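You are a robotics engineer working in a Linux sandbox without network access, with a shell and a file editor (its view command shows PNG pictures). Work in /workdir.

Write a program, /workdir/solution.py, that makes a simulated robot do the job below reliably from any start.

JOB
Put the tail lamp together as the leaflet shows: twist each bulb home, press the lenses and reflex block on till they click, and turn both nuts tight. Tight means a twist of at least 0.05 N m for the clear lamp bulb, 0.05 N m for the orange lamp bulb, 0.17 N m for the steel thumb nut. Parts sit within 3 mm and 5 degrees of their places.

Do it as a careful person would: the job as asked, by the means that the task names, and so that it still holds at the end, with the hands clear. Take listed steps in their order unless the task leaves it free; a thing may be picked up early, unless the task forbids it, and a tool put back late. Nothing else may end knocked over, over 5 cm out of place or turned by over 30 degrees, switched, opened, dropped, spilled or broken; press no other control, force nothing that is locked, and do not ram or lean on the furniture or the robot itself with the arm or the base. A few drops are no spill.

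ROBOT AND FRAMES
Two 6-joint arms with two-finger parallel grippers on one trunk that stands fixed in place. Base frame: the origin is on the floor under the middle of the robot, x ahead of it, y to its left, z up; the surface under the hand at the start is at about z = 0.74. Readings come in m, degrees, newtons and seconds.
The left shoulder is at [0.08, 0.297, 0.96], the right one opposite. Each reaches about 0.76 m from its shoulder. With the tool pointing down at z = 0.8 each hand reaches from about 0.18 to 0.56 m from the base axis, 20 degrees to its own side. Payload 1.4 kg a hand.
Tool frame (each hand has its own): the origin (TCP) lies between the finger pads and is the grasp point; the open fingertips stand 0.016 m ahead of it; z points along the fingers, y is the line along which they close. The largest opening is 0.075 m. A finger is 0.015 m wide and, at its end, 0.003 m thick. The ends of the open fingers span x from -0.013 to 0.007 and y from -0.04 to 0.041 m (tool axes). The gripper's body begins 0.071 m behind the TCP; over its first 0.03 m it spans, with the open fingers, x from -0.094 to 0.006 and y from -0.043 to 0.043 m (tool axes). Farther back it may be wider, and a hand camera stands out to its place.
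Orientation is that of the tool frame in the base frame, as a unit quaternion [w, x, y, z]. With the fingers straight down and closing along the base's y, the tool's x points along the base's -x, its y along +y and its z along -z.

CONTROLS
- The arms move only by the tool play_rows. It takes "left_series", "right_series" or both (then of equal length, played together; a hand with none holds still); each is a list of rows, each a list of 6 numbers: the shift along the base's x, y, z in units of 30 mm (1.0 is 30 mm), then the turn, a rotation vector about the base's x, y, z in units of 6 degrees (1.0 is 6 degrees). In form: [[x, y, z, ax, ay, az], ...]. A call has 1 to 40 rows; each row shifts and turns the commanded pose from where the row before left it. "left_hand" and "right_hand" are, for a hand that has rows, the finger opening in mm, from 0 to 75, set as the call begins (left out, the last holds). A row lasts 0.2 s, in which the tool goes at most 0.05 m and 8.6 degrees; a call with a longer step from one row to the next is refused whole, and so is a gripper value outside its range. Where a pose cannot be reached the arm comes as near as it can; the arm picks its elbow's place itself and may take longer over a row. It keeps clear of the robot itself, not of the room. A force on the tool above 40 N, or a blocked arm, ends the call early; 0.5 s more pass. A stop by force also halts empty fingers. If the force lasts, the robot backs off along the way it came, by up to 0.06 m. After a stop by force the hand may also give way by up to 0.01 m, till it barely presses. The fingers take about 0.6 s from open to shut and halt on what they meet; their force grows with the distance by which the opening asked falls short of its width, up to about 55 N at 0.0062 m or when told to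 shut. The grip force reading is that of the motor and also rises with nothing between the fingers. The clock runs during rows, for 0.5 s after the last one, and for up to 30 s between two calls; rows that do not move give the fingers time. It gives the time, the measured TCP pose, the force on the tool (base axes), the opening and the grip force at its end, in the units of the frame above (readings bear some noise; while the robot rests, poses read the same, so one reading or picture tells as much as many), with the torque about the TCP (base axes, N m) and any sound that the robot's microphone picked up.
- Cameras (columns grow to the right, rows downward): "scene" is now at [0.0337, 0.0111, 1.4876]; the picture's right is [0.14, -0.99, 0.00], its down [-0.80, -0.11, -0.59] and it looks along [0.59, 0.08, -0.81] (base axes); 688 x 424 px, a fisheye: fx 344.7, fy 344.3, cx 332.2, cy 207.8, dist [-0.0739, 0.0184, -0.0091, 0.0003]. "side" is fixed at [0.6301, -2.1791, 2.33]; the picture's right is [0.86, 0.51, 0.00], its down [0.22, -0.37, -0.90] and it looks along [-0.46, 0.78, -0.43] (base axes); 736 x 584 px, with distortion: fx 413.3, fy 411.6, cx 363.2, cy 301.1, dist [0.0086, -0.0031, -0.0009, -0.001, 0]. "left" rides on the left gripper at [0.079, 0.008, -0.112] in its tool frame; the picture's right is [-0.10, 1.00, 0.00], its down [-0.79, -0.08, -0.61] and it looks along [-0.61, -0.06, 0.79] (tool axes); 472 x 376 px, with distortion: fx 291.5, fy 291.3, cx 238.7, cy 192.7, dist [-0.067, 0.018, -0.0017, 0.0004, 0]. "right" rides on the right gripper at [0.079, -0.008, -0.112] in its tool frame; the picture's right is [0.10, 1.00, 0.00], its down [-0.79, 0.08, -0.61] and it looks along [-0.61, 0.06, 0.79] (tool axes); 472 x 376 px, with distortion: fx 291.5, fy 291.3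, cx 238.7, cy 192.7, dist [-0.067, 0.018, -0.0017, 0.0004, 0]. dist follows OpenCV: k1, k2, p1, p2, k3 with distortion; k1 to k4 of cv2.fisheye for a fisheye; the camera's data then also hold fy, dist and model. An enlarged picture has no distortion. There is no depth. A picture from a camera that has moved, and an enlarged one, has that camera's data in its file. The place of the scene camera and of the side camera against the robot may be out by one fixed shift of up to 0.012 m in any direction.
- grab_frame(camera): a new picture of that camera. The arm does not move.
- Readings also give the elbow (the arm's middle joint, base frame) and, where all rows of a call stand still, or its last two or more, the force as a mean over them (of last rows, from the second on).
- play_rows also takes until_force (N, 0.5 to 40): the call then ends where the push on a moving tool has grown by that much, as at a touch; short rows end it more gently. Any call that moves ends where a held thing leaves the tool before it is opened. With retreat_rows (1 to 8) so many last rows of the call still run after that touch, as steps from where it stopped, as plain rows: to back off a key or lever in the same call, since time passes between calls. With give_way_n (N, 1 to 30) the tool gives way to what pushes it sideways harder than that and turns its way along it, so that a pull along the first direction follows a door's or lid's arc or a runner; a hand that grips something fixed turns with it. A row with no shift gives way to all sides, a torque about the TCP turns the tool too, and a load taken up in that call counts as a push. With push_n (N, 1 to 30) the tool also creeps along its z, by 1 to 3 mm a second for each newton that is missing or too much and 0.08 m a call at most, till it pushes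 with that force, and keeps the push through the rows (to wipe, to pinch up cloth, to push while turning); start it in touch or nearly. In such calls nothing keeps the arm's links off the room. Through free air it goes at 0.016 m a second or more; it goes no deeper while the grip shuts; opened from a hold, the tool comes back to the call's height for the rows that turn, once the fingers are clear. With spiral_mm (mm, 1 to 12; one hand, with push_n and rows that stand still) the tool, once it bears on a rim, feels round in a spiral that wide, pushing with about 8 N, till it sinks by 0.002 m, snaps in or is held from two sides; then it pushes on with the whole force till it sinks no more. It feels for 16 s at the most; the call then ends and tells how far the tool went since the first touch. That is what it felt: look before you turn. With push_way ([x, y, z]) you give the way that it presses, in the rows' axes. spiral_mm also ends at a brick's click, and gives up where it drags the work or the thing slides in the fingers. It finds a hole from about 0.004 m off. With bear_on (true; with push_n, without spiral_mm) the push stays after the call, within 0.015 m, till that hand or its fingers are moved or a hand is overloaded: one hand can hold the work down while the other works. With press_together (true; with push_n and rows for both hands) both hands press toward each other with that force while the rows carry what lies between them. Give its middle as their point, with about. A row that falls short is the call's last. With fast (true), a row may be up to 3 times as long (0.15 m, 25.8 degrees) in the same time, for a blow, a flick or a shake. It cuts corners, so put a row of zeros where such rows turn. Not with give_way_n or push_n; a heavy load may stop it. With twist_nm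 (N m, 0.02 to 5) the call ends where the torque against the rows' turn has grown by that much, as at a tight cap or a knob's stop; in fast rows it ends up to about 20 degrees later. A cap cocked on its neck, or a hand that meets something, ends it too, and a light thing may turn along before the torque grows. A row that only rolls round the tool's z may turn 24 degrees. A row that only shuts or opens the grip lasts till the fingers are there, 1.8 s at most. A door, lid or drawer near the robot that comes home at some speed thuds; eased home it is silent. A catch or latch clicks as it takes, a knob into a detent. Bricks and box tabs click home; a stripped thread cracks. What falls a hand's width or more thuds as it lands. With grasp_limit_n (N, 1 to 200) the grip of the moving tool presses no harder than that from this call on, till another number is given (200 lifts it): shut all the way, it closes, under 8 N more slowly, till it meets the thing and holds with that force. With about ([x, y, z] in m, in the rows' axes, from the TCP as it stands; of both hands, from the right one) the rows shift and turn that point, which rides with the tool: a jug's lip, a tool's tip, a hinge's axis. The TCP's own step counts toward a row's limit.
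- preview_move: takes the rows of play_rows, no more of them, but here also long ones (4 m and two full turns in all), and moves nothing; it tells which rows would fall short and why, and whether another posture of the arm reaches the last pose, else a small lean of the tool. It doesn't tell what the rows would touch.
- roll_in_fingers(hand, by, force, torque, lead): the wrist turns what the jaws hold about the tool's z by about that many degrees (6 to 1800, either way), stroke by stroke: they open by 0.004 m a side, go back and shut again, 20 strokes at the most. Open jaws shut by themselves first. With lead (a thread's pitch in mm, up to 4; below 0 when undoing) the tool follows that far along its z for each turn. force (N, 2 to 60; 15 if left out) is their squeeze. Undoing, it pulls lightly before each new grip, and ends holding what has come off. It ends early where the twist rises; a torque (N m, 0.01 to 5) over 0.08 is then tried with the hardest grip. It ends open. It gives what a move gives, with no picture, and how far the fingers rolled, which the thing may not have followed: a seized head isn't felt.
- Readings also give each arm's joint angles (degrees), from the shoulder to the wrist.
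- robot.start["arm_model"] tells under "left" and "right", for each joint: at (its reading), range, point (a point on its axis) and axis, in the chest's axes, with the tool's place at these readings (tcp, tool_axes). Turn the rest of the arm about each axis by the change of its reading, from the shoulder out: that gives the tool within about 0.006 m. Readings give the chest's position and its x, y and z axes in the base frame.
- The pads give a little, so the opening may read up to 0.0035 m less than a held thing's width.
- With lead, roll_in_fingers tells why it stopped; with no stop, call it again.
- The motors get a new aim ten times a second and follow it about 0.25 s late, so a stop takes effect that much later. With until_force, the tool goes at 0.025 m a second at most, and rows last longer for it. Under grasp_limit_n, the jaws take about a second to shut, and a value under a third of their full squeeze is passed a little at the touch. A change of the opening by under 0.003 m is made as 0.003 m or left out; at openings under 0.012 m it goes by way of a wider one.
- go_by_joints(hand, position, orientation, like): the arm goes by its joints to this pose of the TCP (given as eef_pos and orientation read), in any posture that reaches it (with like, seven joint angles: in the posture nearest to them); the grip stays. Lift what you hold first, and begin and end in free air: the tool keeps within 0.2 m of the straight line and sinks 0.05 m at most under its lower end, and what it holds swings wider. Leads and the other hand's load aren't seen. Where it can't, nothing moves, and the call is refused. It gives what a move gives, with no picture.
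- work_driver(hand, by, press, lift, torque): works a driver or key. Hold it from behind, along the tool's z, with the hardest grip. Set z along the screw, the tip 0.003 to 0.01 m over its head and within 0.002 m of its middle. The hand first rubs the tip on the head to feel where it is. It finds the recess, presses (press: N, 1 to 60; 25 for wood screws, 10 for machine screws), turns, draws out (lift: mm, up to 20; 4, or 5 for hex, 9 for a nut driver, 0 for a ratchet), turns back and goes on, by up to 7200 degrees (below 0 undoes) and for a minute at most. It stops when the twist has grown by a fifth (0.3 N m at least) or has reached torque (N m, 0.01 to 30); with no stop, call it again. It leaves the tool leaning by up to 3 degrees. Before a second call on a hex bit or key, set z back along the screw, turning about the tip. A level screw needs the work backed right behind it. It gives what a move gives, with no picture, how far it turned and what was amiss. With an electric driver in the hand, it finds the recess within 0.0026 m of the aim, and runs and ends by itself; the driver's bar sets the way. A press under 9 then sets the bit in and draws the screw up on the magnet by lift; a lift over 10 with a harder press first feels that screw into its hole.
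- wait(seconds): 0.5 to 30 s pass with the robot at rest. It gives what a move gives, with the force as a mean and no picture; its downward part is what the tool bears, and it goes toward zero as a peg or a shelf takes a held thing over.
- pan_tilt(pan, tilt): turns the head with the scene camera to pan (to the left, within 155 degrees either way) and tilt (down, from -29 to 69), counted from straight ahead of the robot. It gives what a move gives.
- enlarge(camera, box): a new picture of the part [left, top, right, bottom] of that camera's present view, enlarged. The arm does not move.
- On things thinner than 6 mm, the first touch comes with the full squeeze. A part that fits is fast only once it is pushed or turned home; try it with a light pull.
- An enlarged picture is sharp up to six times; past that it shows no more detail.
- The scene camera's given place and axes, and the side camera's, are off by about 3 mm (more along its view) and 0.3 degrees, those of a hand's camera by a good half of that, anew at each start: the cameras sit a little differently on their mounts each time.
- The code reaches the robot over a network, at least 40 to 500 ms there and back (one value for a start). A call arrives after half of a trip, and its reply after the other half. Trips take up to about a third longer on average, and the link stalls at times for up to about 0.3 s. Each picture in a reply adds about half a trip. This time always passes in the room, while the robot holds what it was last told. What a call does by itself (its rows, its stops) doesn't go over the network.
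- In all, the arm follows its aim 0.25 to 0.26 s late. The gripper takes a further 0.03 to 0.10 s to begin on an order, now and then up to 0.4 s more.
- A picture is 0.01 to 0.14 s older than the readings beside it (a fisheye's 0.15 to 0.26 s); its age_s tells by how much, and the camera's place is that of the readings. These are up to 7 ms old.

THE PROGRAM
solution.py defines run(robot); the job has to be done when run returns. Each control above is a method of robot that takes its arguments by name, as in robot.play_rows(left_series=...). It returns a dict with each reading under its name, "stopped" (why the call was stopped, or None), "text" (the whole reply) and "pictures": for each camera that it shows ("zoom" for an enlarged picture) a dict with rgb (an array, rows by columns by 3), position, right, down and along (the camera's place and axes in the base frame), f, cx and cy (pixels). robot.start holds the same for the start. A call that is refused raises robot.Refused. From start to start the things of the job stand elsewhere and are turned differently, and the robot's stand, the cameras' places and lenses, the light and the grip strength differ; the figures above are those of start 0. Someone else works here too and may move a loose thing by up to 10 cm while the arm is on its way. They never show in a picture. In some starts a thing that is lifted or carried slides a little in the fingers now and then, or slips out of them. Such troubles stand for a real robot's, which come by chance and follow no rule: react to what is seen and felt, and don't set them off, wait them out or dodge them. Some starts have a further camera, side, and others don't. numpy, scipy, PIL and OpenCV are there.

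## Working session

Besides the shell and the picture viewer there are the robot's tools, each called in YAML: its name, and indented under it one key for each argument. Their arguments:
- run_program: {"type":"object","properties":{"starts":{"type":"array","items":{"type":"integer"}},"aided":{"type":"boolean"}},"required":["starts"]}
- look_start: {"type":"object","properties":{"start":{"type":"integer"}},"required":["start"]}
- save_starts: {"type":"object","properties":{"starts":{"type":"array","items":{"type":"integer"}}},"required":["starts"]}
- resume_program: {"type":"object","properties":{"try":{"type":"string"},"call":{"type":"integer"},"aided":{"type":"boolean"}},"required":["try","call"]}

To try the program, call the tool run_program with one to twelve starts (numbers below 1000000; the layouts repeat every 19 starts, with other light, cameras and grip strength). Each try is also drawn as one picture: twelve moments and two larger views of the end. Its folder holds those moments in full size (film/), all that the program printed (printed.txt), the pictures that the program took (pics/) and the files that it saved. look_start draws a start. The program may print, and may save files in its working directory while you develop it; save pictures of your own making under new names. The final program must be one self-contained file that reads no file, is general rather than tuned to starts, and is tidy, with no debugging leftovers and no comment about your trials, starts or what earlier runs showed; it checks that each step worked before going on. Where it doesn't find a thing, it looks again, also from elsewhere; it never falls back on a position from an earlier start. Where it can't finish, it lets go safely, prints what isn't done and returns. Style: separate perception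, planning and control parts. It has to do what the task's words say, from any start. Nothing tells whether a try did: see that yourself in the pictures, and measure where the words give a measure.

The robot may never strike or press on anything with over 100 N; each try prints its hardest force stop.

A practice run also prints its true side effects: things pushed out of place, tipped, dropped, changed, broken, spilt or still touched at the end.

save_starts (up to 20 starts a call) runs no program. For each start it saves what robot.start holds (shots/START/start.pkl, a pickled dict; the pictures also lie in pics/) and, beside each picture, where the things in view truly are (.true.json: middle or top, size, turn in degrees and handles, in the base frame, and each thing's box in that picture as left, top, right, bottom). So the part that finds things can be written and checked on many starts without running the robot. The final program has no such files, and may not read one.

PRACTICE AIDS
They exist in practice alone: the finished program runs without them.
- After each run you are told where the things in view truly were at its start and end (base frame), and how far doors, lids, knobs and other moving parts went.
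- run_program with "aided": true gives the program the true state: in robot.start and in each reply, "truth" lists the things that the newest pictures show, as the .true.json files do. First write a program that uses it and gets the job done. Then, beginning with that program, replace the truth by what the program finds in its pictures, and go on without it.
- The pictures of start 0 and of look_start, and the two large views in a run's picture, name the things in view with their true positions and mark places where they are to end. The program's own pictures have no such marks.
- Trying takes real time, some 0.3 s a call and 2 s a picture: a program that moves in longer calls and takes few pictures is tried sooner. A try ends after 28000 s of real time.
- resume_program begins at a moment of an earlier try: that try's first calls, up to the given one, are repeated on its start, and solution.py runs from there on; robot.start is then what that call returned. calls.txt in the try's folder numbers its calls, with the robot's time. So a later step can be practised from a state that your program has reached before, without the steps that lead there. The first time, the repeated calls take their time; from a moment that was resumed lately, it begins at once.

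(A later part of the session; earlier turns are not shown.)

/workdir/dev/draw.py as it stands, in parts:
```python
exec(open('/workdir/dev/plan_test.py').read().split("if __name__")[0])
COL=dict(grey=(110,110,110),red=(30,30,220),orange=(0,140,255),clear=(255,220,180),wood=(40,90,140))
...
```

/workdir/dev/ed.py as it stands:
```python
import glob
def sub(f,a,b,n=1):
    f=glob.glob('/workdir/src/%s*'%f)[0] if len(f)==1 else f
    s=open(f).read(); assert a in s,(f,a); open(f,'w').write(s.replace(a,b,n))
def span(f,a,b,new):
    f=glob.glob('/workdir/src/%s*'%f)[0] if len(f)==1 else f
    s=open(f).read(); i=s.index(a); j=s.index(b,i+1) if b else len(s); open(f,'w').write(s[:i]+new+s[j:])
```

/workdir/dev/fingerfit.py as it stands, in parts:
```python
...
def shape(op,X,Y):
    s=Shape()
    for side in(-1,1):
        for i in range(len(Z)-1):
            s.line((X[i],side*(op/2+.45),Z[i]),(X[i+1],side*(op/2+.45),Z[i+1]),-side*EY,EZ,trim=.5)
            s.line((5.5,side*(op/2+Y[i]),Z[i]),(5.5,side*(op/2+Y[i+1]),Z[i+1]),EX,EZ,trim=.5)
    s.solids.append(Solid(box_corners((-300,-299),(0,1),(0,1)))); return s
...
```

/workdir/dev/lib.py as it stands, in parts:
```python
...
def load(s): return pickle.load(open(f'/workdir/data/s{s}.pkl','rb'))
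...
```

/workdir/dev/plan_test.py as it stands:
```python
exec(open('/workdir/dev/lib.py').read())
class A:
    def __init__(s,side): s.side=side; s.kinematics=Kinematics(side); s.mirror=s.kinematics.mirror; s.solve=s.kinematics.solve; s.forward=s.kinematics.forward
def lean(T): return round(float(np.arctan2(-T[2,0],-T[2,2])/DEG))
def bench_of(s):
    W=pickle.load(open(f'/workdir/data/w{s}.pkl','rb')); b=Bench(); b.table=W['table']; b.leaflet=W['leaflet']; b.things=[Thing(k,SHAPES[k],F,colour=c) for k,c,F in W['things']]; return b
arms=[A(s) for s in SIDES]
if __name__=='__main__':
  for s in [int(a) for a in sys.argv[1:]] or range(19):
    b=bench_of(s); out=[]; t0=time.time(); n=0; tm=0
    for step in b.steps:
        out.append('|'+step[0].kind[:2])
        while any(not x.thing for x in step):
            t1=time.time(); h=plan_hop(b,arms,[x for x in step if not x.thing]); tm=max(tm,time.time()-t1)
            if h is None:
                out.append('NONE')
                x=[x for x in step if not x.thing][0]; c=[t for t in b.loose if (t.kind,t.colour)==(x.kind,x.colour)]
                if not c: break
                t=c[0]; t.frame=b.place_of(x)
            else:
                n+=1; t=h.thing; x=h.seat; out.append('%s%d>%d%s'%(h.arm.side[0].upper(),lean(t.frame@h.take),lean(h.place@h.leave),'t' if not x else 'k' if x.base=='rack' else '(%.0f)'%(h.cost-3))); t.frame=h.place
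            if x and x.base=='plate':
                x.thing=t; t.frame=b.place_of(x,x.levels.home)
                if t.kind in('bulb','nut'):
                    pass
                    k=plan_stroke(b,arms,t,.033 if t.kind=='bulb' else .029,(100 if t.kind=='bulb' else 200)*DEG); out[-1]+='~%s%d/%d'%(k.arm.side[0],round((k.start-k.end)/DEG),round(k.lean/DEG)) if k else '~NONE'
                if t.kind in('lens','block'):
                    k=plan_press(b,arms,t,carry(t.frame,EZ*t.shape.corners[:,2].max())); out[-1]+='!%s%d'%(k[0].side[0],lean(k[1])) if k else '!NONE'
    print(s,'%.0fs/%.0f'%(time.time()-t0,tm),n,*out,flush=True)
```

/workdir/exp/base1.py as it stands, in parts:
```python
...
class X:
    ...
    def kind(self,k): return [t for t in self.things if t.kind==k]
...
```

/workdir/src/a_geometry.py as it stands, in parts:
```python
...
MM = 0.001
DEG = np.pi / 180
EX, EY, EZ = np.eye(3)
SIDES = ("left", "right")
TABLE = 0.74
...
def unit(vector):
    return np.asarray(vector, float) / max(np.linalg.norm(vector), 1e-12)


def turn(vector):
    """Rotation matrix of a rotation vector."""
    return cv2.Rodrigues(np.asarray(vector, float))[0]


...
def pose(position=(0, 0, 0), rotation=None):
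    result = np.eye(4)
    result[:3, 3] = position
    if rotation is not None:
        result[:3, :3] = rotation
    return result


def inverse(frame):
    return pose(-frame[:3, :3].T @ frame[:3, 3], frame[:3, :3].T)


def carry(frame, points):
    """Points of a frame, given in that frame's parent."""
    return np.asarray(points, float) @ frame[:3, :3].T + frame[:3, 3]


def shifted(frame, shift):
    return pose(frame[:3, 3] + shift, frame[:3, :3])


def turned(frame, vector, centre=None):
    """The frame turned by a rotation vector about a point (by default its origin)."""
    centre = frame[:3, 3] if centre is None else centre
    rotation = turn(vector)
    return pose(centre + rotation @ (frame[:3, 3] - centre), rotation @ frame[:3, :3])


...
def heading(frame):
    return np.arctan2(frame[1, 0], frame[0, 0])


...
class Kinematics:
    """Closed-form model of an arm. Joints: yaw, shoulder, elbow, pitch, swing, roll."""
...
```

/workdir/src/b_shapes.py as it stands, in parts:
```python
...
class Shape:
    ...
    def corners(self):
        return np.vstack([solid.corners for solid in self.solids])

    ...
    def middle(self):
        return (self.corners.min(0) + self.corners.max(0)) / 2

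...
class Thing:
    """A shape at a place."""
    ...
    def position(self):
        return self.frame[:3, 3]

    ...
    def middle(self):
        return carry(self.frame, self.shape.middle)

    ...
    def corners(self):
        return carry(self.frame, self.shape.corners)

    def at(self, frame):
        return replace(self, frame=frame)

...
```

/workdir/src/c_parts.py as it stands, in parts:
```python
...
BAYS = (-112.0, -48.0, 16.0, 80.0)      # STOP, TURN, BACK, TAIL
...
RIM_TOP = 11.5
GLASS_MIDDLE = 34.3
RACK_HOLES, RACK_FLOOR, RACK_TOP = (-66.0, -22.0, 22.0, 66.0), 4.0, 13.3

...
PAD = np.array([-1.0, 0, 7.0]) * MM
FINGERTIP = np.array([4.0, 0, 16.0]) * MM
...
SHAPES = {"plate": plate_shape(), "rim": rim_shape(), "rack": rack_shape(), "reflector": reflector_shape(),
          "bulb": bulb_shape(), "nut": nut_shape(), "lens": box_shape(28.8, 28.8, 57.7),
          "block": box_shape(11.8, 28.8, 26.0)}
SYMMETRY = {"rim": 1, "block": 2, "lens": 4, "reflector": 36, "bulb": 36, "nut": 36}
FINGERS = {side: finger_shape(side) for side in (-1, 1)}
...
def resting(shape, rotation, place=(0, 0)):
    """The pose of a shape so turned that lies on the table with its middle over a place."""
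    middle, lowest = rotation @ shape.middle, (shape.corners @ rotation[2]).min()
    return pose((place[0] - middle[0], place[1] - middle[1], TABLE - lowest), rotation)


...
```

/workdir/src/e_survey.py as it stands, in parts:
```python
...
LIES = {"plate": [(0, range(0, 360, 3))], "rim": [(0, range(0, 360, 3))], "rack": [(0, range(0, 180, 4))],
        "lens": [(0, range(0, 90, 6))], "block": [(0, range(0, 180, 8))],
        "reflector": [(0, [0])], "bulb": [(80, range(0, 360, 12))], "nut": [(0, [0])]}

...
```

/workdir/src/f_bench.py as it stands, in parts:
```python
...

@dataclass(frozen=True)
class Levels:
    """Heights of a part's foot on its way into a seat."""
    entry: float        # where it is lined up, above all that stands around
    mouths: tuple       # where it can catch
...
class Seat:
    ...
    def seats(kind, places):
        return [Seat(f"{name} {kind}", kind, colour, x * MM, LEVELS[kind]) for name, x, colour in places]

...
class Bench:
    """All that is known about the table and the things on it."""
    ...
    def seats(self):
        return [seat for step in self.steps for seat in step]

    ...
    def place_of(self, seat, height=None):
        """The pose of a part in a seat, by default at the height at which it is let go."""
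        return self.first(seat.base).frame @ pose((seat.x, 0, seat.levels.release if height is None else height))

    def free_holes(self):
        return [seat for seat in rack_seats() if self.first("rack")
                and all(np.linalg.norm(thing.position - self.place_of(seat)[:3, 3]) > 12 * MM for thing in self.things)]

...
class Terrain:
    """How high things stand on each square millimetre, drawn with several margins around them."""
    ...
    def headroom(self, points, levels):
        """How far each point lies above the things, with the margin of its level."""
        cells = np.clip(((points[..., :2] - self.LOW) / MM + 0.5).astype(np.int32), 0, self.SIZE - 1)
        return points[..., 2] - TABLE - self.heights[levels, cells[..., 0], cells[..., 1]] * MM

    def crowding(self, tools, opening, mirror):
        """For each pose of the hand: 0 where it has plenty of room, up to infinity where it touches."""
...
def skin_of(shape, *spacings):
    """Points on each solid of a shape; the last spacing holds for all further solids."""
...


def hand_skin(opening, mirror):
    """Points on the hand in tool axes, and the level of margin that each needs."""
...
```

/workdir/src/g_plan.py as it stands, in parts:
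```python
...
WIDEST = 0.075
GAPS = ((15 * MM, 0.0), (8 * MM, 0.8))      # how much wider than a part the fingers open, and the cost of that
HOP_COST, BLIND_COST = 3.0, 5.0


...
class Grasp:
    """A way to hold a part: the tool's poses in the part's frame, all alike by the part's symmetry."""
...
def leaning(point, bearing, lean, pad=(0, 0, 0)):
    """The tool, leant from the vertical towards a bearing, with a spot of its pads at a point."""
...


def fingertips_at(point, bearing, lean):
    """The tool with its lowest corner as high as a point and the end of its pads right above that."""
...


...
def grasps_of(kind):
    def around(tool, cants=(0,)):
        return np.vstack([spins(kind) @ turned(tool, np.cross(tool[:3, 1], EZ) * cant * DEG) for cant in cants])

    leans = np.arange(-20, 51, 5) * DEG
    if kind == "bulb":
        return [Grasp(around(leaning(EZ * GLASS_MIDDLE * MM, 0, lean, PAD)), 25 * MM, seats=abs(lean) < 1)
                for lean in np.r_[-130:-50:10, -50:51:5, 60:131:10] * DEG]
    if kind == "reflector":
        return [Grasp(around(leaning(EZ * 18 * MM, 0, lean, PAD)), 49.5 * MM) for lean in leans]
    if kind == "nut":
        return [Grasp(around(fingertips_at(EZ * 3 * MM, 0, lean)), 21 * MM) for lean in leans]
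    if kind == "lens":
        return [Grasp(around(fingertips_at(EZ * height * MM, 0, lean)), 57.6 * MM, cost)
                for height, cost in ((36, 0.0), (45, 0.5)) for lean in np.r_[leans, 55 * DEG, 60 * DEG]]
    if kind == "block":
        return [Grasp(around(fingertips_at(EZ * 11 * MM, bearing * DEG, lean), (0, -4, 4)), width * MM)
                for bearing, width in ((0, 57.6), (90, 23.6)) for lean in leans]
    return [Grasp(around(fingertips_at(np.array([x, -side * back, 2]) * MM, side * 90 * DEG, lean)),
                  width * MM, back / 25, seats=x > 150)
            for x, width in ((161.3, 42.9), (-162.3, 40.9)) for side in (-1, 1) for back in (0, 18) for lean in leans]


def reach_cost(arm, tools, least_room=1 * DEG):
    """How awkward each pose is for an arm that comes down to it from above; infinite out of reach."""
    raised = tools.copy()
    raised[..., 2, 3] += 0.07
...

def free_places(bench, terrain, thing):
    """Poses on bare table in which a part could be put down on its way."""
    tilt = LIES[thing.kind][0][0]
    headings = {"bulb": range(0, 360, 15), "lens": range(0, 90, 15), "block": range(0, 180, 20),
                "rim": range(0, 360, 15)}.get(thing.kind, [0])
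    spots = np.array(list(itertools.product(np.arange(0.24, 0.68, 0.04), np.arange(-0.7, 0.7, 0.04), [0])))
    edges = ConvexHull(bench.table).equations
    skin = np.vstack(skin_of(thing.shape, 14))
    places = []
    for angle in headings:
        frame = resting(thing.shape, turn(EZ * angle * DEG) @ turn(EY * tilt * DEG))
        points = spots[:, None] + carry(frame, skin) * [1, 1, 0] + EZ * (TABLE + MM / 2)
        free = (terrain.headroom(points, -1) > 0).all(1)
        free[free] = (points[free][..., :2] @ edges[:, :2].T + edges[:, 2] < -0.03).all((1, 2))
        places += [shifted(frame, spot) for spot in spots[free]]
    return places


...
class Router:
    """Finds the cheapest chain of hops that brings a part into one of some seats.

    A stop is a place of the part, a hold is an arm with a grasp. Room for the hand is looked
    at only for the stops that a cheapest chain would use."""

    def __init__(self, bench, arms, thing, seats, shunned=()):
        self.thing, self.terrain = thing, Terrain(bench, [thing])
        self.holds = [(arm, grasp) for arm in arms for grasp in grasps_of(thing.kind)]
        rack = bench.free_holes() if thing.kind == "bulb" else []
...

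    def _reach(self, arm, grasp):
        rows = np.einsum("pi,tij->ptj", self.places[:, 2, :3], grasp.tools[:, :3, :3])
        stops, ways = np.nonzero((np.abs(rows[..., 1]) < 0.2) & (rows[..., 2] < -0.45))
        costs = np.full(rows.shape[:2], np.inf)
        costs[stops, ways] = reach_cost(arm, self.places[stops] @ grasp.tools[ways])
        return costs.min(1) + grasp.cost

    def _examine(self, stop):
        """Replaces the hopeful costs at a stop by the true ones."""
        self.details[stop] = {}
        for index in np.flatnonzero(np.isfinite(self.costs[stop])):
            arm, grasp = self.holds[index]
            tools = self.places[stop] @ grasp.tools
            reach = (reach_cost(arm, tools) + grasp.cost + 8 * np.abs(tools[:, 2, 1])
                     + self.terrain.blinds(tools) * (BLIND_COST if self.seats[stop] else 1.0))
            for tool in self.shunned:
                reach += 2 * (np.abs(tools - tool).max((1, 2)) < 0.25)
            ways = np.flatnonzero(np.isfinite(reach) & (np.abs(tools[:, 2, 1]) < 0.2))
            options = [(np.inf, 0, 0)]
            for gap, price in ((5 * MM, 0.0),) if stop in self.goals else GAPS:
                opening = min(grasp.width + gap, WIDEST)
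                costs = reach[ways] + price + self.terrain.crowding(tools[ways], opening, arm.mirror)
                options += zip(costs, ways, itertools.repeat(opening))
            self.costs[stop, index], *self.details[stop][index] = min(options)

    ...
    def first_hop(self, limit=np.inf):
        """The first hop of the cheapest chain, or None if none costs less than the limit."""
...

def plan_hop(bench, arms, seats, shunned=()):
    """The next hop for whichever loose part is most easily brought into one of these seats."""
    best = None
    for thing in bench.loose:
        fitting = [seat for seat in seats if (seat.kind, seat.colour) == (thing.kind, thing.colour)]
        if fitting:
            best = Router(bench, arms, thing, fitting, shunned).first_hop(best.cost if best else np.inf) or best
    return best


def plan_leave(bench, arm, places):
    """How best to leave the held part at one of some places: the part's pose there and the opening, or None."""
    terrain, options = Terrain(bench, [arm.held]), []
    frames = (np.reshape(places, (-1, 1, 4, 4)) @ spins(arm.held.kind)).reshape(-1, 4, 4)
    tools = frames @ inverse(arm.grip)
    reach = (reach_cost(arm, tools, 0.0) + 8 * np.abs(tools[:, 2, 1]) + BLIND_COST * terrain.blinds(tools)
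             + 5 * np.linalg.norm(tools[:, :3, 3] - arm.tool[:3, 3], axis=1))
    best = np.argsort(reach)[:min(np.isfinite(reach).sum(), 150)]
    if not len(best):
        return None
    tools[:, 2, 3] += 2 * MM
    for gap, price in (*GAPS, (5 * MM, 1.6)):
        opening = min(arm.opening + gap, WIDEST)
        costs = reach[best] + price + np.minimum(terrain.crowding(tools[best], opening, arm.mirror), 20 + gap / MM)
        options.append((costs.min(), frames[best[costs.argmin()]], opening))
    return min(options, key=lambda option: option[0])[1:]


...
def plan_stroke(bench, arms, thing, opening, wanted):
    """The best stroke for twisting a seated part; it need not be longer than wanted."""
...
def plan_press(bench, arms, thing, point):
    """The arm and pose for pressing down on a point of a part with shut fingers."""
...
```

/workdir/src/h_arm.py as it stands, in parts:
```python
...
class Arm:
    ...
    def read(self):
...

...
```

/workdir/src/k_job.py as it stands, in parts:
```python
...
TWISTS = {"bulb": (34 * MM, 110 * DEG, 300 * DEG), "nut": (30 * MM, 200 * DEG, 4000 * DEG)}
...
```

View /workdir/view/a.png

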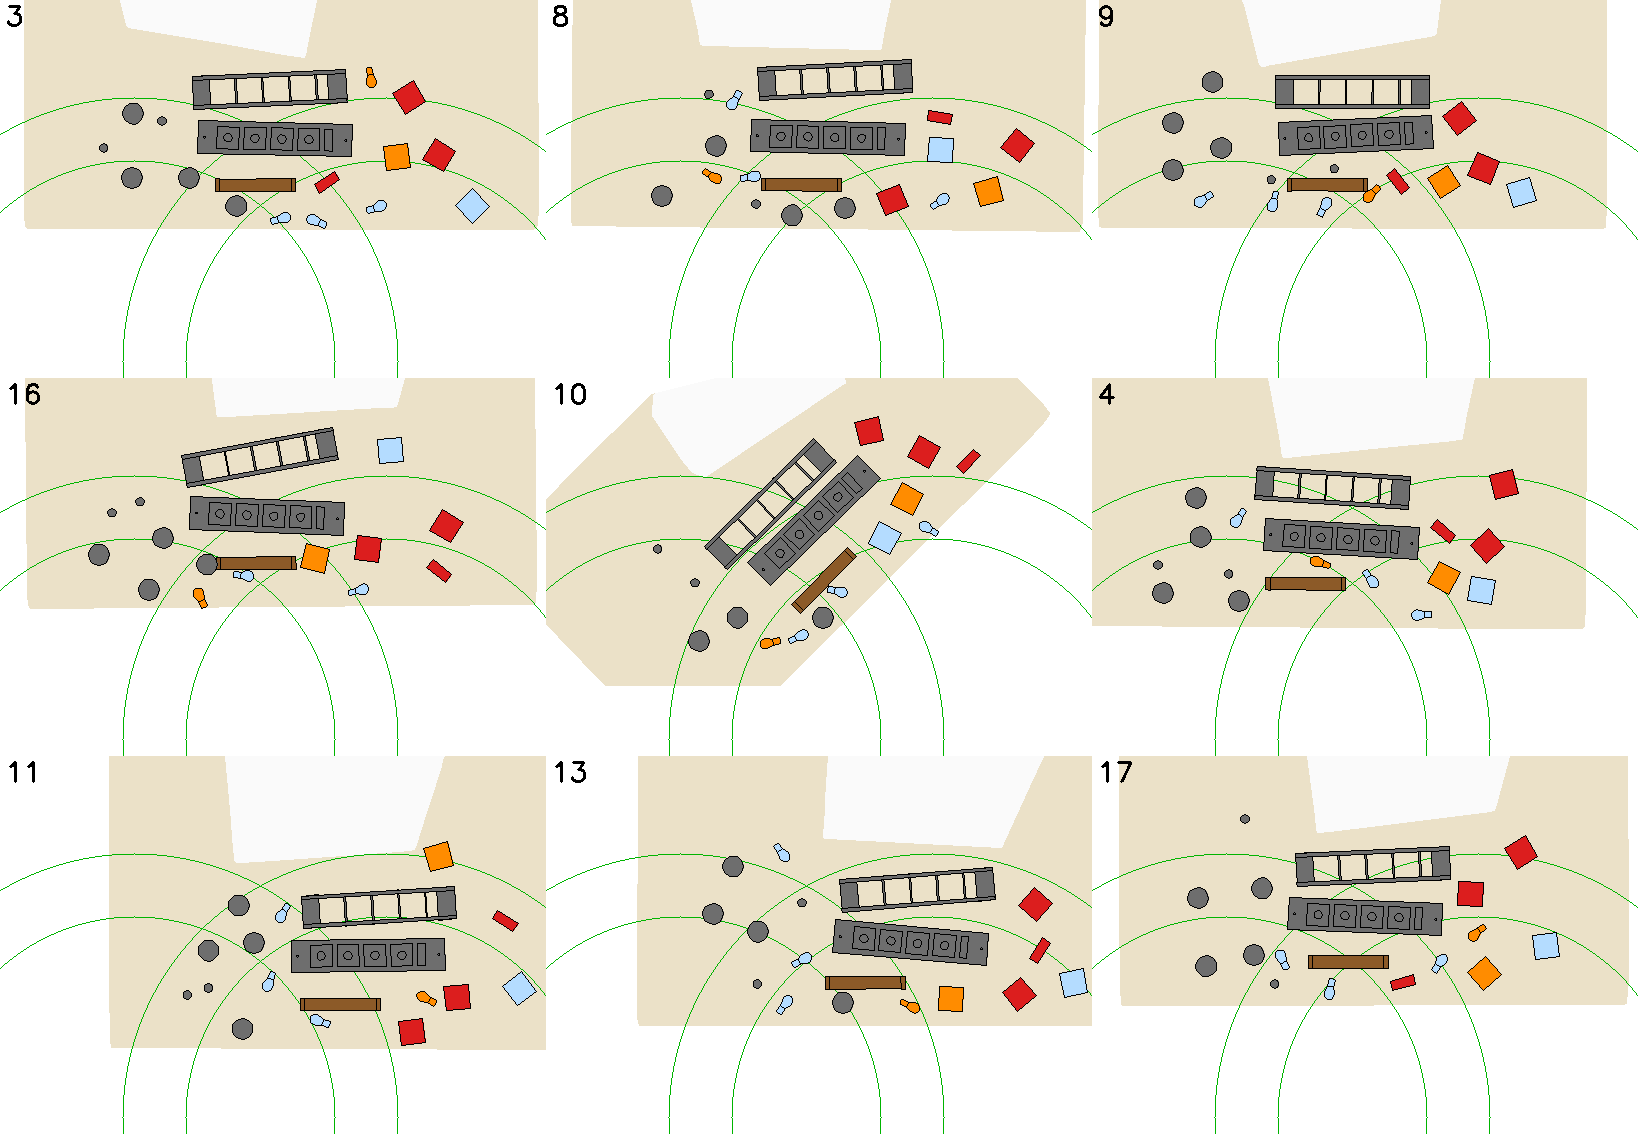

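```bash
cd /workdir && cat > /tmp/e.py <<'E'
exec(open('/workdir/dev/ed.py').read())
sub('c','SYMMETRY = {"rim": 1,','SYMMETRY = {"plate": 1, "rim": 1,')
span('g','    leans = np.arange(-20, 51, 5) * DEG','    return [Grasp(around(fingertips_at(np.array([x, -side','''    leans = np.arange(-20, 51, 5) * DEG
    if kind == "bulb":
        lengthwise = pose(EZ * 24 * MM, turn(EX * 90 * DEG))
        return [Grasp(around(leaning(EZ * GLASS_MIDDLE * MM, 0, lean, PAD)), 25 * MM, seats=abs(lean) < 1)
                for lean in np.r_[-130:-50:10, -50:51:5, 60:131:10] * DEG
                ] + [Grasp(around(lengthwise @ leaning((0, 0, 0), bearing, 0, PAD)), 48 * MM, 1.5, seats=False)
                     for bearing in (0, np.pi)]
    if kind == "reflector":
        return [Grasp(around(leaning(EZ * 18 * MM, 0, lean, PAD)), 49.5 * MM) for lean in leans]
    if kind == "nut":
        return [Grasp(around(fingertips_at(EZ * 3 * MM, 0, lean)), 21 * MM) for lean in leans]
    if kind == "lens":
        return [Grasp(around(fingertips_at(np.array([-back, 0, height]) * MM, 0, lean)), 57.6 * MM, cost, not back)
                for back, height, cost in ((0, 36, 0.0), (0, 45, 0.5), (18, 44, 1.0))
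                for lean in np.arange(-20, 66, 5) * DEG]
    if kind == "block":
        return [Grasp(around(fingertips_at(EZ * 11 * MM, bearing * DEG, lean), (0, -4, 4)), width * MM)
                for bearing, width in ((0, 57.6), (90, 23.6)) for lean in leans]
    if kind == "plate":
        return [Grasp(around(fingertips_at(np.array([BAYS[2], 0, 21]) * MM, bearing * DEG, lean)), 20.2 * MM)
                for bearing in range(0, 360, 15) for lean in leans]
''')
span('g','def free_places','\n\n@dataclass\nclass Hop','''def lies_free(bench, terrain, thing, places, level=-1):
    """For each of some poses, whether a part so placed is on the table and keeps a level of margin to all else."""
    places, edges = np.reshape(places, (-1, 4, 4)), ConvexHull(bench.table).equations
    skin = np.vstack(skin_of(thing.shape, 14))
    points = (skin @ places[:, :3, :3].transpose(0, 2, 1) + places[:, None, :3, 3]) * [1, 1, 0] + EZ * (TABLE + MM / 2)
    free = (terrain.headroom(points, level) > 0).all(1)
    free[free] = (points[free][..., :2] @ edges[:, :2].T + edges[:, 2] < -0.03).all((1, 2))
    return free


def free_places(bench, thing):
    """Poses on bare table in which a part could be put down on its way."""
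    terrain, tilt = Terrain(bench, [thing]), LIES[thing.kind][0][0]
    headings = {"bulb": range(0, 360, 15), "lens": range(0, 90, 15), "block": range(0, 180, 20),
                "rim": range(0, 360, 15), "plate": []}.get(thing.kind, [0])
    spots = list(itertools.product(np.arange(0.24, 0.68, 0.04), np.arange(-0.7, 0.7, 0.04), [0]))
    places = []
    for angle in headings:
        frames = np.tile(resting(thing.shape, turn(EZ * angle * DEG) @ turn(EY * tilt * DEG)), (len(spots), 1, 1))
        frames[:, :3, 3] += spots
        places += list(frames[lies_free(bench, terrain, thing, frames)])
    return places
''')
span('g','    """Finds the cheapest chain of hops','    def _reach','''    """Finds the cheapest chain of hops that brings a part into one of some seats, or to one of some places.

    A stop is a place of the part, a hold is an arm with a grasp. Room for the hand is looked
    at only for the stops that a cheapest chain would use."""

    def __init__(self, bench, arms, thing, shunned, seats=(), places=(), ignored=()):
        self.thing, self.terrain = thing, Terrain(bench, [thing, *ignored])
        self.holds = [(arm, grasp) for arm in arms for grasp in grasps_of(thing.kind)]
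        stops = [(seat, bench.place_of(seat)) for seat in seats]
        stops += [(None, place) for place in itertools.compress(places, lies_free(bench, self.terrain, thing, places, 3))]
        self.goals = list(range(1, len(stops) + 1))
        stops += [(seat, bench.place_of(seat)) for seat in bench.free_holes() if thing.kind == "bulb"]
        stops += [(None, place) for place in free_places(bench, thing)]
        self.seats = [None] + [seat for seat, _ in stops]
        self.places = np.array([thing.frame] + [place for _, place in stops])
        self.costs = np.stack([self._reach(arm, grasp) for arm, grasp in self.holds], axis=1)
        self.costs[np.outer(list(map(bool, self.seats)), [not grasp.seats for _, grasp in self.holds])] = np.inf
        self.shunned, self.details = shunned, {}

''')
sub('g','if stop in self.goals else GAPS','if stop in self.goals and self.seats[stop] else GAPS')
span('g','def plan_hop','def plan_leave','''class Planner:
    """Decides which thing to move next, and how."""

    def __init__(self, bench, arms):
        self.bench, self.arms = bench, arms
        self.shunned = []       # poses of the tool in which something went amiss

    def _route(self, thing, limit=np.inf, **goals):
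        return Router(self.bench, self.arms, thing, self.shunned, **goals).first_hop(limit)

    def next_move(self, seats):
        """A hop or a drag that leads towards filling one of these seats, or None."""
        wanted = {thing: [seat for seat in seats if (seat.kind, seat.colour) == (thing.kind, thing.colour)]
                  for thing in self.bench.loose}
        parts, move = [thing for thing in wanted if wanted[thing]], None
        for thing in parts:
            move = self._route(thing, move.cost if move else np.inf, seats=wanted[thing]) or move
        for thing in parts:
            move = move or self._make_room(thing, seats=wanted[thing]) or plan_drag(self.bench, self.arms, thing)
        return move

    def _make_room(self, thing, **goals):
        """A hop that takes another loose part out of a thing's way."""
        others = [other for other in self.bench.loose if other is not thing and other.kind not in ("rack", "rim")]
        hop = self._route(thing, ignored=others, **goals)
        if hop is None:
            return None
        hand = hand_skin(hop.opening, hop.arm.mirror)[0]
        needed = np.vstack([carry(thing.frame @ hop.take, hand), carry(hop.place @ hop.leave, hand),
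                            carry(hop.place, np.vstack(skin_of(thing.shape, 14)))])

        def gap(other):
            return np.linalg.norm(needed - other.middle, axis=1).min() - other.shape.radius

        for other in sorted((other for other in others if gap(other) < 10 * MM), key=gap):
            places = [place for place in free_places(self.bench, other) if gap(other.at(place)) > 45 * MM]
            if clearing := self._route(other, places=places):
                return clearing
        return None

    def _awkwardness(self, plates):
        """For each pose of the plate, how hard the arms find it to reach the seats of the later steps."""
        total = np.zeros(len(plates))
        for seat in self.bench.seats:
            if seat.kind not in ("reflector", "bulb"):
                tools = np.vstack([grasp.tools for grasp in grasps_of(seat.kind) if grasp.seats])
                sideways = np.abs(tools[:, 1, 1]) > 0.9 * (seat.kind == "lens") - 1e-6
                tools = pose((seat.x, 0, seat.levels.release)) @ tools[sideways & (tools[:, 2, 2] < -0.7)]
                costs = [reach_cost(arm, plates[:, None] @ tools).min(1) for arm in self.arms]
                total += np.minimum(np.min(costs, axis=0), 10)
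        return total

    @functools.cached_property
    def _plate_places(self):
        """The best poses for the plate close to where it was found."""
        bench, plate = self.bench, self.bench.plate
        steps = itertools.product((20 * MM, PLATE_SHIFT), range(0, 360, 30), (0, -8, 8))
        places = np.array([shifted(turned(plate.frame, EZ * angle * DEG), turn(EZ * way * DEG) @ EX * length)
                           for length, way, angle in steps])
        small = [thing for thing in bench.things if thing.kind not in ("rack", "rim")]
        places = np.array([plate.frame, *places[lies_free(bench, Terrain(bench, small), plate, places, 3)]])
        costs = self._awkwardness(places)
        return places[costs < costs.min() + 1]

    def prepare(self):
        """A hop that leads towards having the bare plate a little nearer, if its seats are out of easy reach."""
        plate = self.bench.plate
        if self.bench.fitted:
            return None
        now, *better = self._awkwardness(np.array([plate.frame, *self._plate_places]))
        if now < min(better) + 6:
            return None
        return self._route(plate, places=self._plate_places) or self._make_room(plate, places=self._plate_places)


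@dataclass
class Drag:
    """A pull with one tip of the open fingers on a part that is too far away to be gripped."""
    cost: float
    thing: Thing
    arm: "Arm"
    take: np.ndarray        # the tool in the part's frame
    spot: np.ndarray
    pull: np.ndarray


def plan_drag(bench, arms, thing):
    """The best way to draw a part nearer. The hand lies on its side for it, as it reaches farthest so."""
    terrain, drags = Terrain(bench, [thing]), []
    handles = {"rim": [(x, y, 0) for x in (161, -162) for y in (-24, 24)], "bulb": [(0, 0, GLASS_MIDDLE)]}
    for arm, handle in itertools.product(arms, np.array(handles.get(thing.kind, [thing.shape.middle / MM])) * MM):
        point = np.r_[carry(thing.frame, handle)[:2], thing.corners[:, 2].max()]
        way = (point - arm.kinematics.root) * [1, 1, 0]
        postures = list(itertools.product((0, -15, 15), range(45, 76, 5), (-90, -70, -50, 50, 70, 90)))
        spots = [FINGERTIP - EY * np.sign(roll) * (WIDEST / 2 + 2.5 * MM) for _, _, roll in postures]
        tools = np.array([leaning(point, np.arctan2(way[1], way[0]) + aside * DEG, lean * DEG)
                          @ pose(rotation=turn(EZ * roll * DEG)) @ pose(-spot)
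                          for (aside, lean, roll), spot in zip(postures, spots)])
        start = reach_cost(arm, tools) + terrain.crowding(tools, WIDEST, arm.mirror) + 4 * (handle[0] < -0.1)
        for angle in (0, -30, 30, -60, 60) if np.linalg.norm(way) > 0.56 else ():
            costs = start
            for length in np.arange(15, 76, 15) * MM:
                pull = -turn(EZ * angle * DEG) @ unit(way) * length
                arm_of_pull = (point - thing.middle) * [1, 1, 0] * (thing.kind == "rim")
                swing = np.cross(arm_of_pull, pull) / (1.45 * arm_of_pull @ arm_of_pull + 1e-9)
                if not lies_free(bench, terrain, thing, [shifted(turned(thing.frame, swing, point), pull)], 1)[0]:
                    break
                costs = np.maximum(costs, terrain.crowding(pose(pull) @ tools, WIDEST, arm.mirror))
                best = costs.argmin()
                drags.append(Drag(costs[best] + 60 * pull @ unit(way), thing, arm,
                                  inverse(thing.frame) @ tools[best], spots[best], pull))
    return min((drag for drag in drags if np.isfinite(drag.cost)), key=lambda drag: drag.cost, default=None)


''')
sub('g','HOP_COST, BLIND_COST = 3.0, 5.0','HOP_COST, BLIND_COST = 3.0, 5.0\nPLATE_SHIFT = 32 * MM       # the most by which the plate is put nearer')
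cat='''exec(open('/workdir/dev/lib.py').read())
class A:
    def __init__(s,side): s.side=side; s.kinematics=Kinematics(side); s.mirror=s.kinematics.mirror; s.solve=s.kinematics.solve; s.forward=s.kinematics.forward
def lean(T): return round(float(np.arctan2(-T[2,0],-T[2,2])/DEG))
def bench_of(s):
    W=pickle.load(open(f'/workdir/data/w{s}.pkl','rb')); b=Bench(); b.table=W['table']; b.leaflet=W['leaflet']; b.things=[Thing(k,SHAPES[k],F,colour=c) for k,c,F in W['things']]; return b
arms=[A(s) for s in SIDES]
def play(s,b):
    out=[]; t0=time.time(); n=0; tm=0; P=Planner(b,arms)
    for step in b.steps:
        out.append('|'+step[0].kind[:2]); k=0
        while any(not x.thing for x in step):
            k+=1; t1=time.time(); h=P.prepare() or P.next_move([x for x in step if not x.thing]); tm=max(tm,time.time()-t1)
            if h is None or k>14:
                x=[x for x in step if not x.thing][0]; c=[t for t in b.loose if (t.kind,t.colour)==(x.kind,x.colour)]; out.append('NONE(%s%s)'%(x.name,c[0].middle[:2].round(2).tolist() if c else ' unseen'))
                if not c: break
                t=c[0]
            elif isinstance(h,Drag):
                t=h.thing; p=carry(t.frame@h.take,h.spot); a=(p-t.middle)*[1,1,0]*(t.kind=='rim'); t.frame=shifted(turned(t.frame,np.cross(a,h.pull)/(1.45*a@a+1e-9),p),h.pull); out.append('DRAG%.0f'%(np.linalg.norm(h.pull)*1e3)); continue
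            else:
                n+=1; t=h.thing; x=h.seat
                if t.kind!=step[0].kind: out.append('MOVE-%s%.0f'%(t.kind,np.linalg.norm(h.place[:3,3]-t.position)*1e3))
                elif V or max(lean(t.frame@h.take),lean(h.place@h.leave))>45 or (x and x.base=='plate' and h.cost>9) or abs(h.grasp.width-.048)<1e-4: out.append('%s%d>%d%s%s'%(h.arm.side[0].upper(),lean(t.frame@h.take),lean(h.place@h.leave),'t' if not x else 'k' if x.base=='rack' else '(%.0f)'%(h.cost-3),'E'*(abs(h.grasp.width-.048)<1e-4)))
                else: out[-1]+='.' if x and x.base=='plate' else 't'
                t.frame=h.place
            if x and x.base=='plate':
                x.thing=t; t.frame=b.place_of(x,x.levels.home)
                if t.kind in('bulb','nut'):
                    k_=plan_stroke(b,arms,t,*TWISTS[t.kind][:2]); out[-1]+=('~%d'%(round((k_.start-k_.end)/DEG)) if k_.start-k_.end<95*DEG else '') if k_ else '~NONE'
                if t.kind in('lens','block'):
                    k_=plan_press(b,arms,t,carry(t.frame,EZ*t.shape.corners[:,2].max())); out[-1]+='' if k_ else '!NONE'
    print(s,'%.0fs/%.0f'%(time.time()-t0,tm),n,*out,flush=True)
V='v' in sys.argv
if __name__=='__main__':
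  for s in [int(a) for a in sys.argv[1:] if a.isdigit()] or range(19): play(s,bench_of(s))
'''
open('/workdir/dev/plan_test.py','w').write(cat)
E
python /tmp/e.py; cat > dev/pt <<'E'
#!/bin/bash
cd /workdir; python dev/plan_test.py 0 1 2 3 4 5 6 7 8 9 > /tmp/p1 2>&1 & python dev/plan_test.py 10 11 12 13 14 15 16 17 18 > /tmp/p2 2>&1; wait; cat /tmp/p1 /tmp/p2
E
chmod +x dev/pt; dev/pt
```

```text
0 17s/5 18 |re.... |bu. |bu... |le.t. |le.t. |bl. |ri. |nu.~84.
1 16s/4 20 |re.... |but. |bu... |le.t. |le.t. |bl. |ri. |nu.~88t.
2 17s/4 20 |re... L50>50(3) |but. |bu..t. |le.. |le.t L50>50(3) |bl. |ri. |nu.~80 L50>50t.
3 21s/4 22 |re MOVE-block226 MOVE-plate32.... |bu MOVE-lens180 R50>-30k.~92 |bu..t. |le. R45>45(9) |le. DRAG75 NONE(STOP lens[0.61, -0.35]) |bl. |rit. |nu.~60t.
4 19s/4 17 |re.... |bu DRAG75 NONE(TURN bulb[0.46, 0.01]) |bu... |le.t. |le.t. |bl. |ri. |nu.~80.
5 22s/4 20 |re.... |bu. |bu.t.t. |le.t. |le.t. |bl. |ri. |nu.~80.
6 18s/5 20 |re.... |bu. |bu.. R-30>50(3) |le.. |le.t. |bl. |ritt. |nu.~92 L50>50t.
7 19s/4 20 |re.... |but. |bu. R-30>50(3)t. |le.t. |le.t. |bl. |ri. |nu.~80.
8 19s/4 18 |re MOVE-plate32.... |bu R50>-30(5) |bu.t.t. |le. R45>45(9) |le. NONE(STOP lens[0.57, -0.5]) |bl. |ri. |nu..~56
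9 22s/4 21 |re MOVE-nut269 MOVE-nut85 MOVE-plate32... L50>50(3) |but. |bu..~92t L-30>50(3) |le.t. |let. DRAG75 DRAG75 DRAG60 DRAG15 NONE(TAIL lens[0.45, -0.17]) |bl DRAG60 NONE(reflex block[0.44, -0.07]) |ri. |nu. R50>50(3)
10 28s/5 18 |re MOVE-plate32... NONE(TAIL reflector unseen) |bu. |bu..t. |le.t. |le R60>60t. DRAG75 DRAG75 DRAG75 NONE(TAIL lens[0.6, -0.25]) |bl DRAG75 DRAG45 DRAG75 DRAG75 DRAG75 DRAG75 NONE(reflex block[0.43, -0.09]) |rit. |nu. R50>50(3)~76
11 22s/5 17 |re.... |but. |bu.. NONE(STOP bulb[0.29, -0.14]) |le. R50>50t. |le.. |bl. |ri. |nu..
12 19s/4 21 |re.... |but. |bu. L-30>50(3)t. |le.t. |le.t. |bl. |ri. |nu.~80t.
13 20s/4 18 |re...t. |but. |bu.. DRAG75 R50>-30(5) |le.. |le.. |bl. |ri. |nu..~80
14 20s/4 18 |re... L50>50(4) |but. |bu..t R-30>50(2) |le.. |le.. |bl R45>45(8) |ri. |nu..~84
15 27s/6 18 |re.... |bu. |bu.t.t. |le.. |le.. |bl. |ri. |nu..
16 19s/3 20 |re MOVE-lens216 MOVE-plate32.... |but. |but. NONE(STOP bulb[0.45, 0.04]) NONE(BACK bulb unseen) |le. R55>55t. |le. NONE(STOP lens[0.57, -0.44]) |bl. |rit. |nu.~60t.
17 23s/4 21 |re.... |bu. |bu.t.t. |le.t. |le. R55>55t. |bl. |ri. |nu.~80 DRAG75t.
18 18s/4 17 |re.... |bu. |bu..t. |le.. |le.. |bl. |ri. |nu. L50>50(4)
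```

```bash
cd /workdir && cat > dev/t.py <<'E'
exec(open('/workdir/dev/plan_test.py').read().split("if __name__")[0])
for s in (0,3,8,9,16,10):
    b=bench_of(s); P=Planner(b,arms); pl=P._plate_places; c=P._awkwardness(pl); F=pl[c.argmin()]
    print(s,b.plate.position[:2]*1e3,'%.0f'%(heading(b.plate.frame)/DEG),P._awkwardness(b.plate.frame[None]),'->',F[:2,3]*1e3,'%.0f'%(heading(F)/DEG),c.min().round(1),len(pl))
for x in (.53,.55,.57,.59,.61):
    row=[]
    for dy in (.05,.1,.15,.2,.25,.3,.35,.4):
        ok=[l for l in range(-20,66,5) if np.isfinite(reach_cost(arms[0],fingertips_at([x,.3-dy,.74+.013+.036],-np.pi/2,l*DEG)[None])[0])]
        row.append('%3d..%2d'%(ok[0],ok[-1]) if ok else '   -   ')
    print(x,*row)
E
python dev/t.py
```

```text
0 [541.1  64.4] -90 [5.3] -> [509.1  64.4] -98 3.1 13
3 [589.4 -35.2] -91 [41.7] -> [557.4 -35.2] -99 14.9 2
8 [592.6 -51.2] -91 [41.8] -> [560.6 -51.2] -99 14.8 2
9 [597.   -7.6] -87 [42.1] -> [569.3   8.4] -79 15.9 1
16 [591.8 -15.7] -92 [41.8] -> [564.1 -31.7] -100 16.1 2
10 [580.9 -17.8] -46 [26.4] -> [548.9 -17.8] -54 14.3 8
0.53 -20..60 -10..65   5..65  20..65  30..65  35..65  45..65  55..65
0.55  -5..50  10..65  20..65  30..65  40..65  45..65  55..65  60..65
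0.57    -       -     45..65  45..65  50..65  55..65  60..65    -   
0.59    -       -       -     65..65  65..65  65..65    -       -   
0.61    -       -       -       -       -       -       -       -   
```

```bash
cd /workdir && cat > dev/t.py <<'E'
exec(open('/workdir/dev/plan_test.py').read().split("if __name__")[0])
for s,p in ((4,(.48,.07)),(11,(.29,-.14)),(16,(.45,.04))):
    b=bench_of(s); t=min(b.loose,key=lambda t:np.linalg.norm(t.middle[:2]-p)+(t.kind!='bulb')); T=Terrain(b,[t]); print(s,t.middle*1e3,t.frame[:3,2]*100)
    for g in grasps_of('bulb')[-2:]:
        tools=t.frame@g.tools
        for a in arms:
            r=reach_cost(a,tools); k=np.isfinite(r)&(tools[:,2,2]<-.5)
            sk,lv=hand_skin(.056,a.mirror)
            for tool in tools[k]:
                pts=carry(tool,sk); h=T.headroom(pts,lv); print(' ',a.side,lean(tool),'low %.1f'%((pts[:,2].min()-.74)*1e3),'head %.1f'%(h.min()*1e3),sk[h.argmin()]*1e3,T.crowding(tool[None],.056,a.mirror))
E
python dev/t.py
```

```text
4 [479.7  77.  751.4] [30.2 93.7 17.4]
  left 50 low -5.3 head -5.3 [  6.5 -31.   16. ] [inf]
  left 40 low -5.5 head -5.5 [  6.5 -31.   16. ] [inf]
  left 30 low -5.3 head -5.3 [  6.5 -31.   16. ] [inf]
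  left 20 low -4.8 head -4.8 [  6.5 -31.   16. ] [inf]
  left 10 low -4.0 head -4.0 [  6.5 -31.   16. ] [inf]
  right 50 low -5.3 head -5.3 [  6.5 -31.   16. ] [inf]
  right 40 low -5.5 head -5.5 [  6.5 -31.   16. ] [inf]
  right 30 low -5.3 head -5.3 [  6.5 -31.   16. ] [inf]
  right 20 low -4.8 head -4.8 [  6.5 -31.   16. ] [inf]
  right -50 low -29.0 head -29.0 [-96.  53. -57.] [inf]
  right -40 low -9.7 head -16.4 [-30.   37.5  -9. ] [inf]
  right -30 low -3.1 head -10.7 [-30.   37.5  -9. ] [inf]
  right -20 low -3.3 head -5.1 [-30.   37.5  -9. ] [inf]
  right -10 low -3.2 head -3.2 [-4. 31. 16.] [inf]
11 [ 288.4 -141.2  751.4] [33.2 92.7 17.4]
  left 50 low -5.3 head -195.3 [  89.2   -4.  -105.2] [inf]
  left 40 low -5.5 head -170.8 [  89.2   -4.  -105.2] [inf]
  left 30 low -5.3 head -143.6 [  94.7   -4.  -112.3] [inf]
  left 20 low -4.8 head -115.3 [ 100.2   -4.  -119.5] [inf]
  right 50 low -5.3 head -198.1 [  89.2  -20.  -105.2] [inf]
  right 40 low -5.5 head -173.5 [  89.2  -20.  -105.2] [inf]
  right 30 low -5.3 head -149.8 [  89.2  -20.  -105.2] [inf]
  right 20 low -4.8 head -122.9 [  94.7  -20.  -112.3] [inf]
  right 10 low -4.0 head -4.0 [  6.5 -31.   16. ] [inf]
  right 0 low -2.8 head -2.8 [ -4. -31.  16.] [inf]
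  right -10 low -3.2 head -3.2 [ -4. -31.  16.] [inf]
  right -20 low -3.3 head -3.3 [ -4. -31.  16.] [inf]
  right -30 low -3.1 head -7.9 [-34.  -28.  -12.7] [inf]
  right -40 low -9.7 head -16.1 [-45. -42. -23.] [inf]
  right -50 low -29.0 head -29.0 [-96. -53. -57.] [inf]
  right -50 low -29.0 head -214.2 [-98.  46. -95.] [inf]
  right -40 low -9.7 head -190.0 [-98.  46. -95.] [inf]
  right -30 low -3.1 head -166.4 [-98.  46. -95.] [inf]
  right -20 low -3.3 head -143.9 [-98.  46. -95.] [inf]
  right -10 low -3.2 head -3.2 [-4. 31. 16.] [inf]
16 [449.8  38.9 751.4] [-10.4 -97.9  17.4]
  left 0 low -2.8 head -6.4 [-14.   33.5   6. ] [inf]
  left 10 low -4.0 head -4.2 [-14.   33.5   6. ] [inf]
  left 20 low -4.8 head -4.8 [ 6.5 31.  16. ] [inf]
  left 30 low -5.3 head -5.3 [ 6.5 31.  16. ] [inf]
  left 40 low -5.5 head -5.5 [ 6.5 31.  16. ] [inf]
  left 50 low -5.3 head -5.3 [ 6.5 31.  16. ] [inf]
  right 30 low -5.3 head -5.3 [ 6.5 31.  16. ] [inf]
  right 40 low -5.5 head -5.5 [ 6.5 31.  16. ] [inf]
  right 50 low -5.3 head -5.3 [ 6.5 31.  16. ] [inf]
```

```bash
cd /workdir && cat > /tmp/e.py <<'E'
exec(open('/workdir/dev/ed.py').read())
span('g','        lengthwise = pose(','    if kind == "reflector"','''        lying = inverse(resting(SHAPES[kind], turn(EY * BULB_TILT * DEG)))
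        across = [Grasp(around(leaning(EZ * GLASS_MIDDLE * MM, 0, lean, PAD)), 25 * MM, seats=abs(lean) < 1)
                  for lean in np.r_[-130:-50:10, -50:51:5, 60:131:10] * DEG]
        return across + [Grasp(around(lying @ fingertips_at(EZ * (TABLE + 3 * MM), bearing * DEG, lean)),
                               48 * MM, 1.5, seats=False) for bearing in (-90, 90) for lean in leans[::2]]
''')
sub('e','"bulb": [(80, range','"bulb": [(BULB_TILT, range')
sub('c','GLASS_MIDDLE = 34.3','GLASS_MIDDLE = 34.3\nBULB_TILT = 80      # degrees from upright, as a bulb lies on the table')
sub('g','((0, 36, 0.0), (0, 45, 0.5), (18, 44, 1.0))','((0, 36, 0.0), (0, 45, 0.5), (0, 51.5, 4.0), (18, 44, 1.0))')
sub('g','''            for gap, price in ((5 * MM, 0.0),) if stop in self.goals and self.seats[stop] else GAPS:
''','''            seated = stop in self.goals and bool(self.seats[stop])
            tools[:, 2, 3] += 2 * MM * seated
            for gap, price in SNUG_GAPS if seated else GAPS:
''')
sub('g','HOP_COST, BLIND','SNUG_GAPS = ((5 * MM, 1.6), (3.2 * MM, 3.2))  # enough for letting go\nHOP_COST, BLIND')
sub('g','(*GAPS, (5 * MM, 1.6))','GAPS + SNUG_GAPS')
sub('g','(tools[:, 2, 2] < -0.7)','(tools[:, 2, 2] < -0.6)')
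sub('g','np.min(costs, axis=0), 10)','np.min(costs, axis=0), 20)')
sub('g','now < min(better) + 6','now < min(better) + 8')
sub('g','PLATE_SHIFT = 32','PLATE_SHIFT = 37')
sub('g','range(0, 360, 30), (0, -8, 8))','range(0, 360, 15), (0, -4, 4, -10, 10, -16, 16))')
E
python /tmp/e.py; dev/pt
```

```text
0 24s/7 18 |re.... |bu. |bu... |le.t. |le.t. |bl. |ri. |nu.~84.
1 29s/6 21 |re.... |but. |bu..t. |le.t. |le.t. |bl. |ri. |nu.~88t.
2 27s/7 20 |re... L50>50(4) |but. |bu..t. |le.. |le.t L50>50(4) |bl. |ri. |nu.~80 L50>50t.
3 27s/6 23 |re MOVE-block226 MOVE-plate37.... |bu MOVE-lens180 R50>-30(7) |bu..t. |le. L55>55(10) |le. R50>50t. |bl. |rit R35>35(6) |nu.~80t.
4 26s/6 19 |re.... |bu L20>10tE. |bu... |le.t. |le.t. |bl. |ri. |nu.~80.
5 31s/8 20 |re.... |bu. |bu.t.t. |le.t. |le.t. |bl. |ri. |nu.~80.
6 22s/6 20 |re.... |bu. |bu.. R-30>50(4) |le.. |le.t. |bl. |ritt. |nu.~92 L50>50t.
7 35s/8 20 |re.... |but. |bu. R-30>50(4)t. |le.t. |le.t. |bl. |ri. |nu.~80.
8 41s/7 22 |re MOVE-lens335 MOVE-plate37.... |but. |but.t.~92t. |le.. |le. R50>50(14) |bl. |ri R50>50(5) |nu..~44
9 35s/7 24 |re MOVE-lens94 MOVE-nut269 MOVE-plate37... L50>50(4) |bu R10>0tE. |bu.t.t L-30>50(3) |le.t L45>45(6) |le R55>55(6)t. |bl R35>35(9) |ri. |nu.~84 R50>50(4)
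10 35s/9 20 |re MOVE-plate37... NONE(TAIL reflector unseen) |bu. |bu..t. |le.t. |le R60>60t. DRAG75 R55>55(15) |bl DRAG75 DRAG45 DRAG75 DRAG75 DRAG75 DRAG75 NONE(reflex block[0.43, -0.09]) |rit. |nu.t.~84
11 39s/9 19 |re.... |but. |bu.. R10>0tE. |le. R50>50t. |le.. |bl. |ri. |nu..
12 27s/6 21 |re.... |but. |bu. L-30>50(4)t. |le.t. |le.t. |bl. |ri. |nu.~80t.
13 29s/7 17 |re...t. |bu R35>-45(6) |bu.. DRAG75 R50>-30(6) |le.. |le.. |bl. |ri. |nu..~80
14 31s/7 18 |re... L50>50(6) |but. |bu.t R-30>50(3) R35>-45(7) |le.. |le. R40>40(6) |bl R45>45(9) |ri. |nu..~84
15 40s/8 18 |re.... |bu. |bu.t.t. |le.. |le.. |bl. |ri. |nu..
16 30s/6 23 |re MOVE-lens216 MOVE-plate37.... |but. |but. L40>10tE. NONE(BACK bulb unseen) |le. R55>55(11) |le.t L50>50(5) |bl. |rit. |nu.~76t.
17 38s/7 21 |re.... |bu R35>-45(6) |bu.t.t. |le.t. |le. R55>55t. |bl. |ri. |nu.~80 DRAG75t.
18 31s/9 17 |re.... |bu. |bu..t. |le.. |le.. |bl. |ri. |nu. L50>50(5)
```

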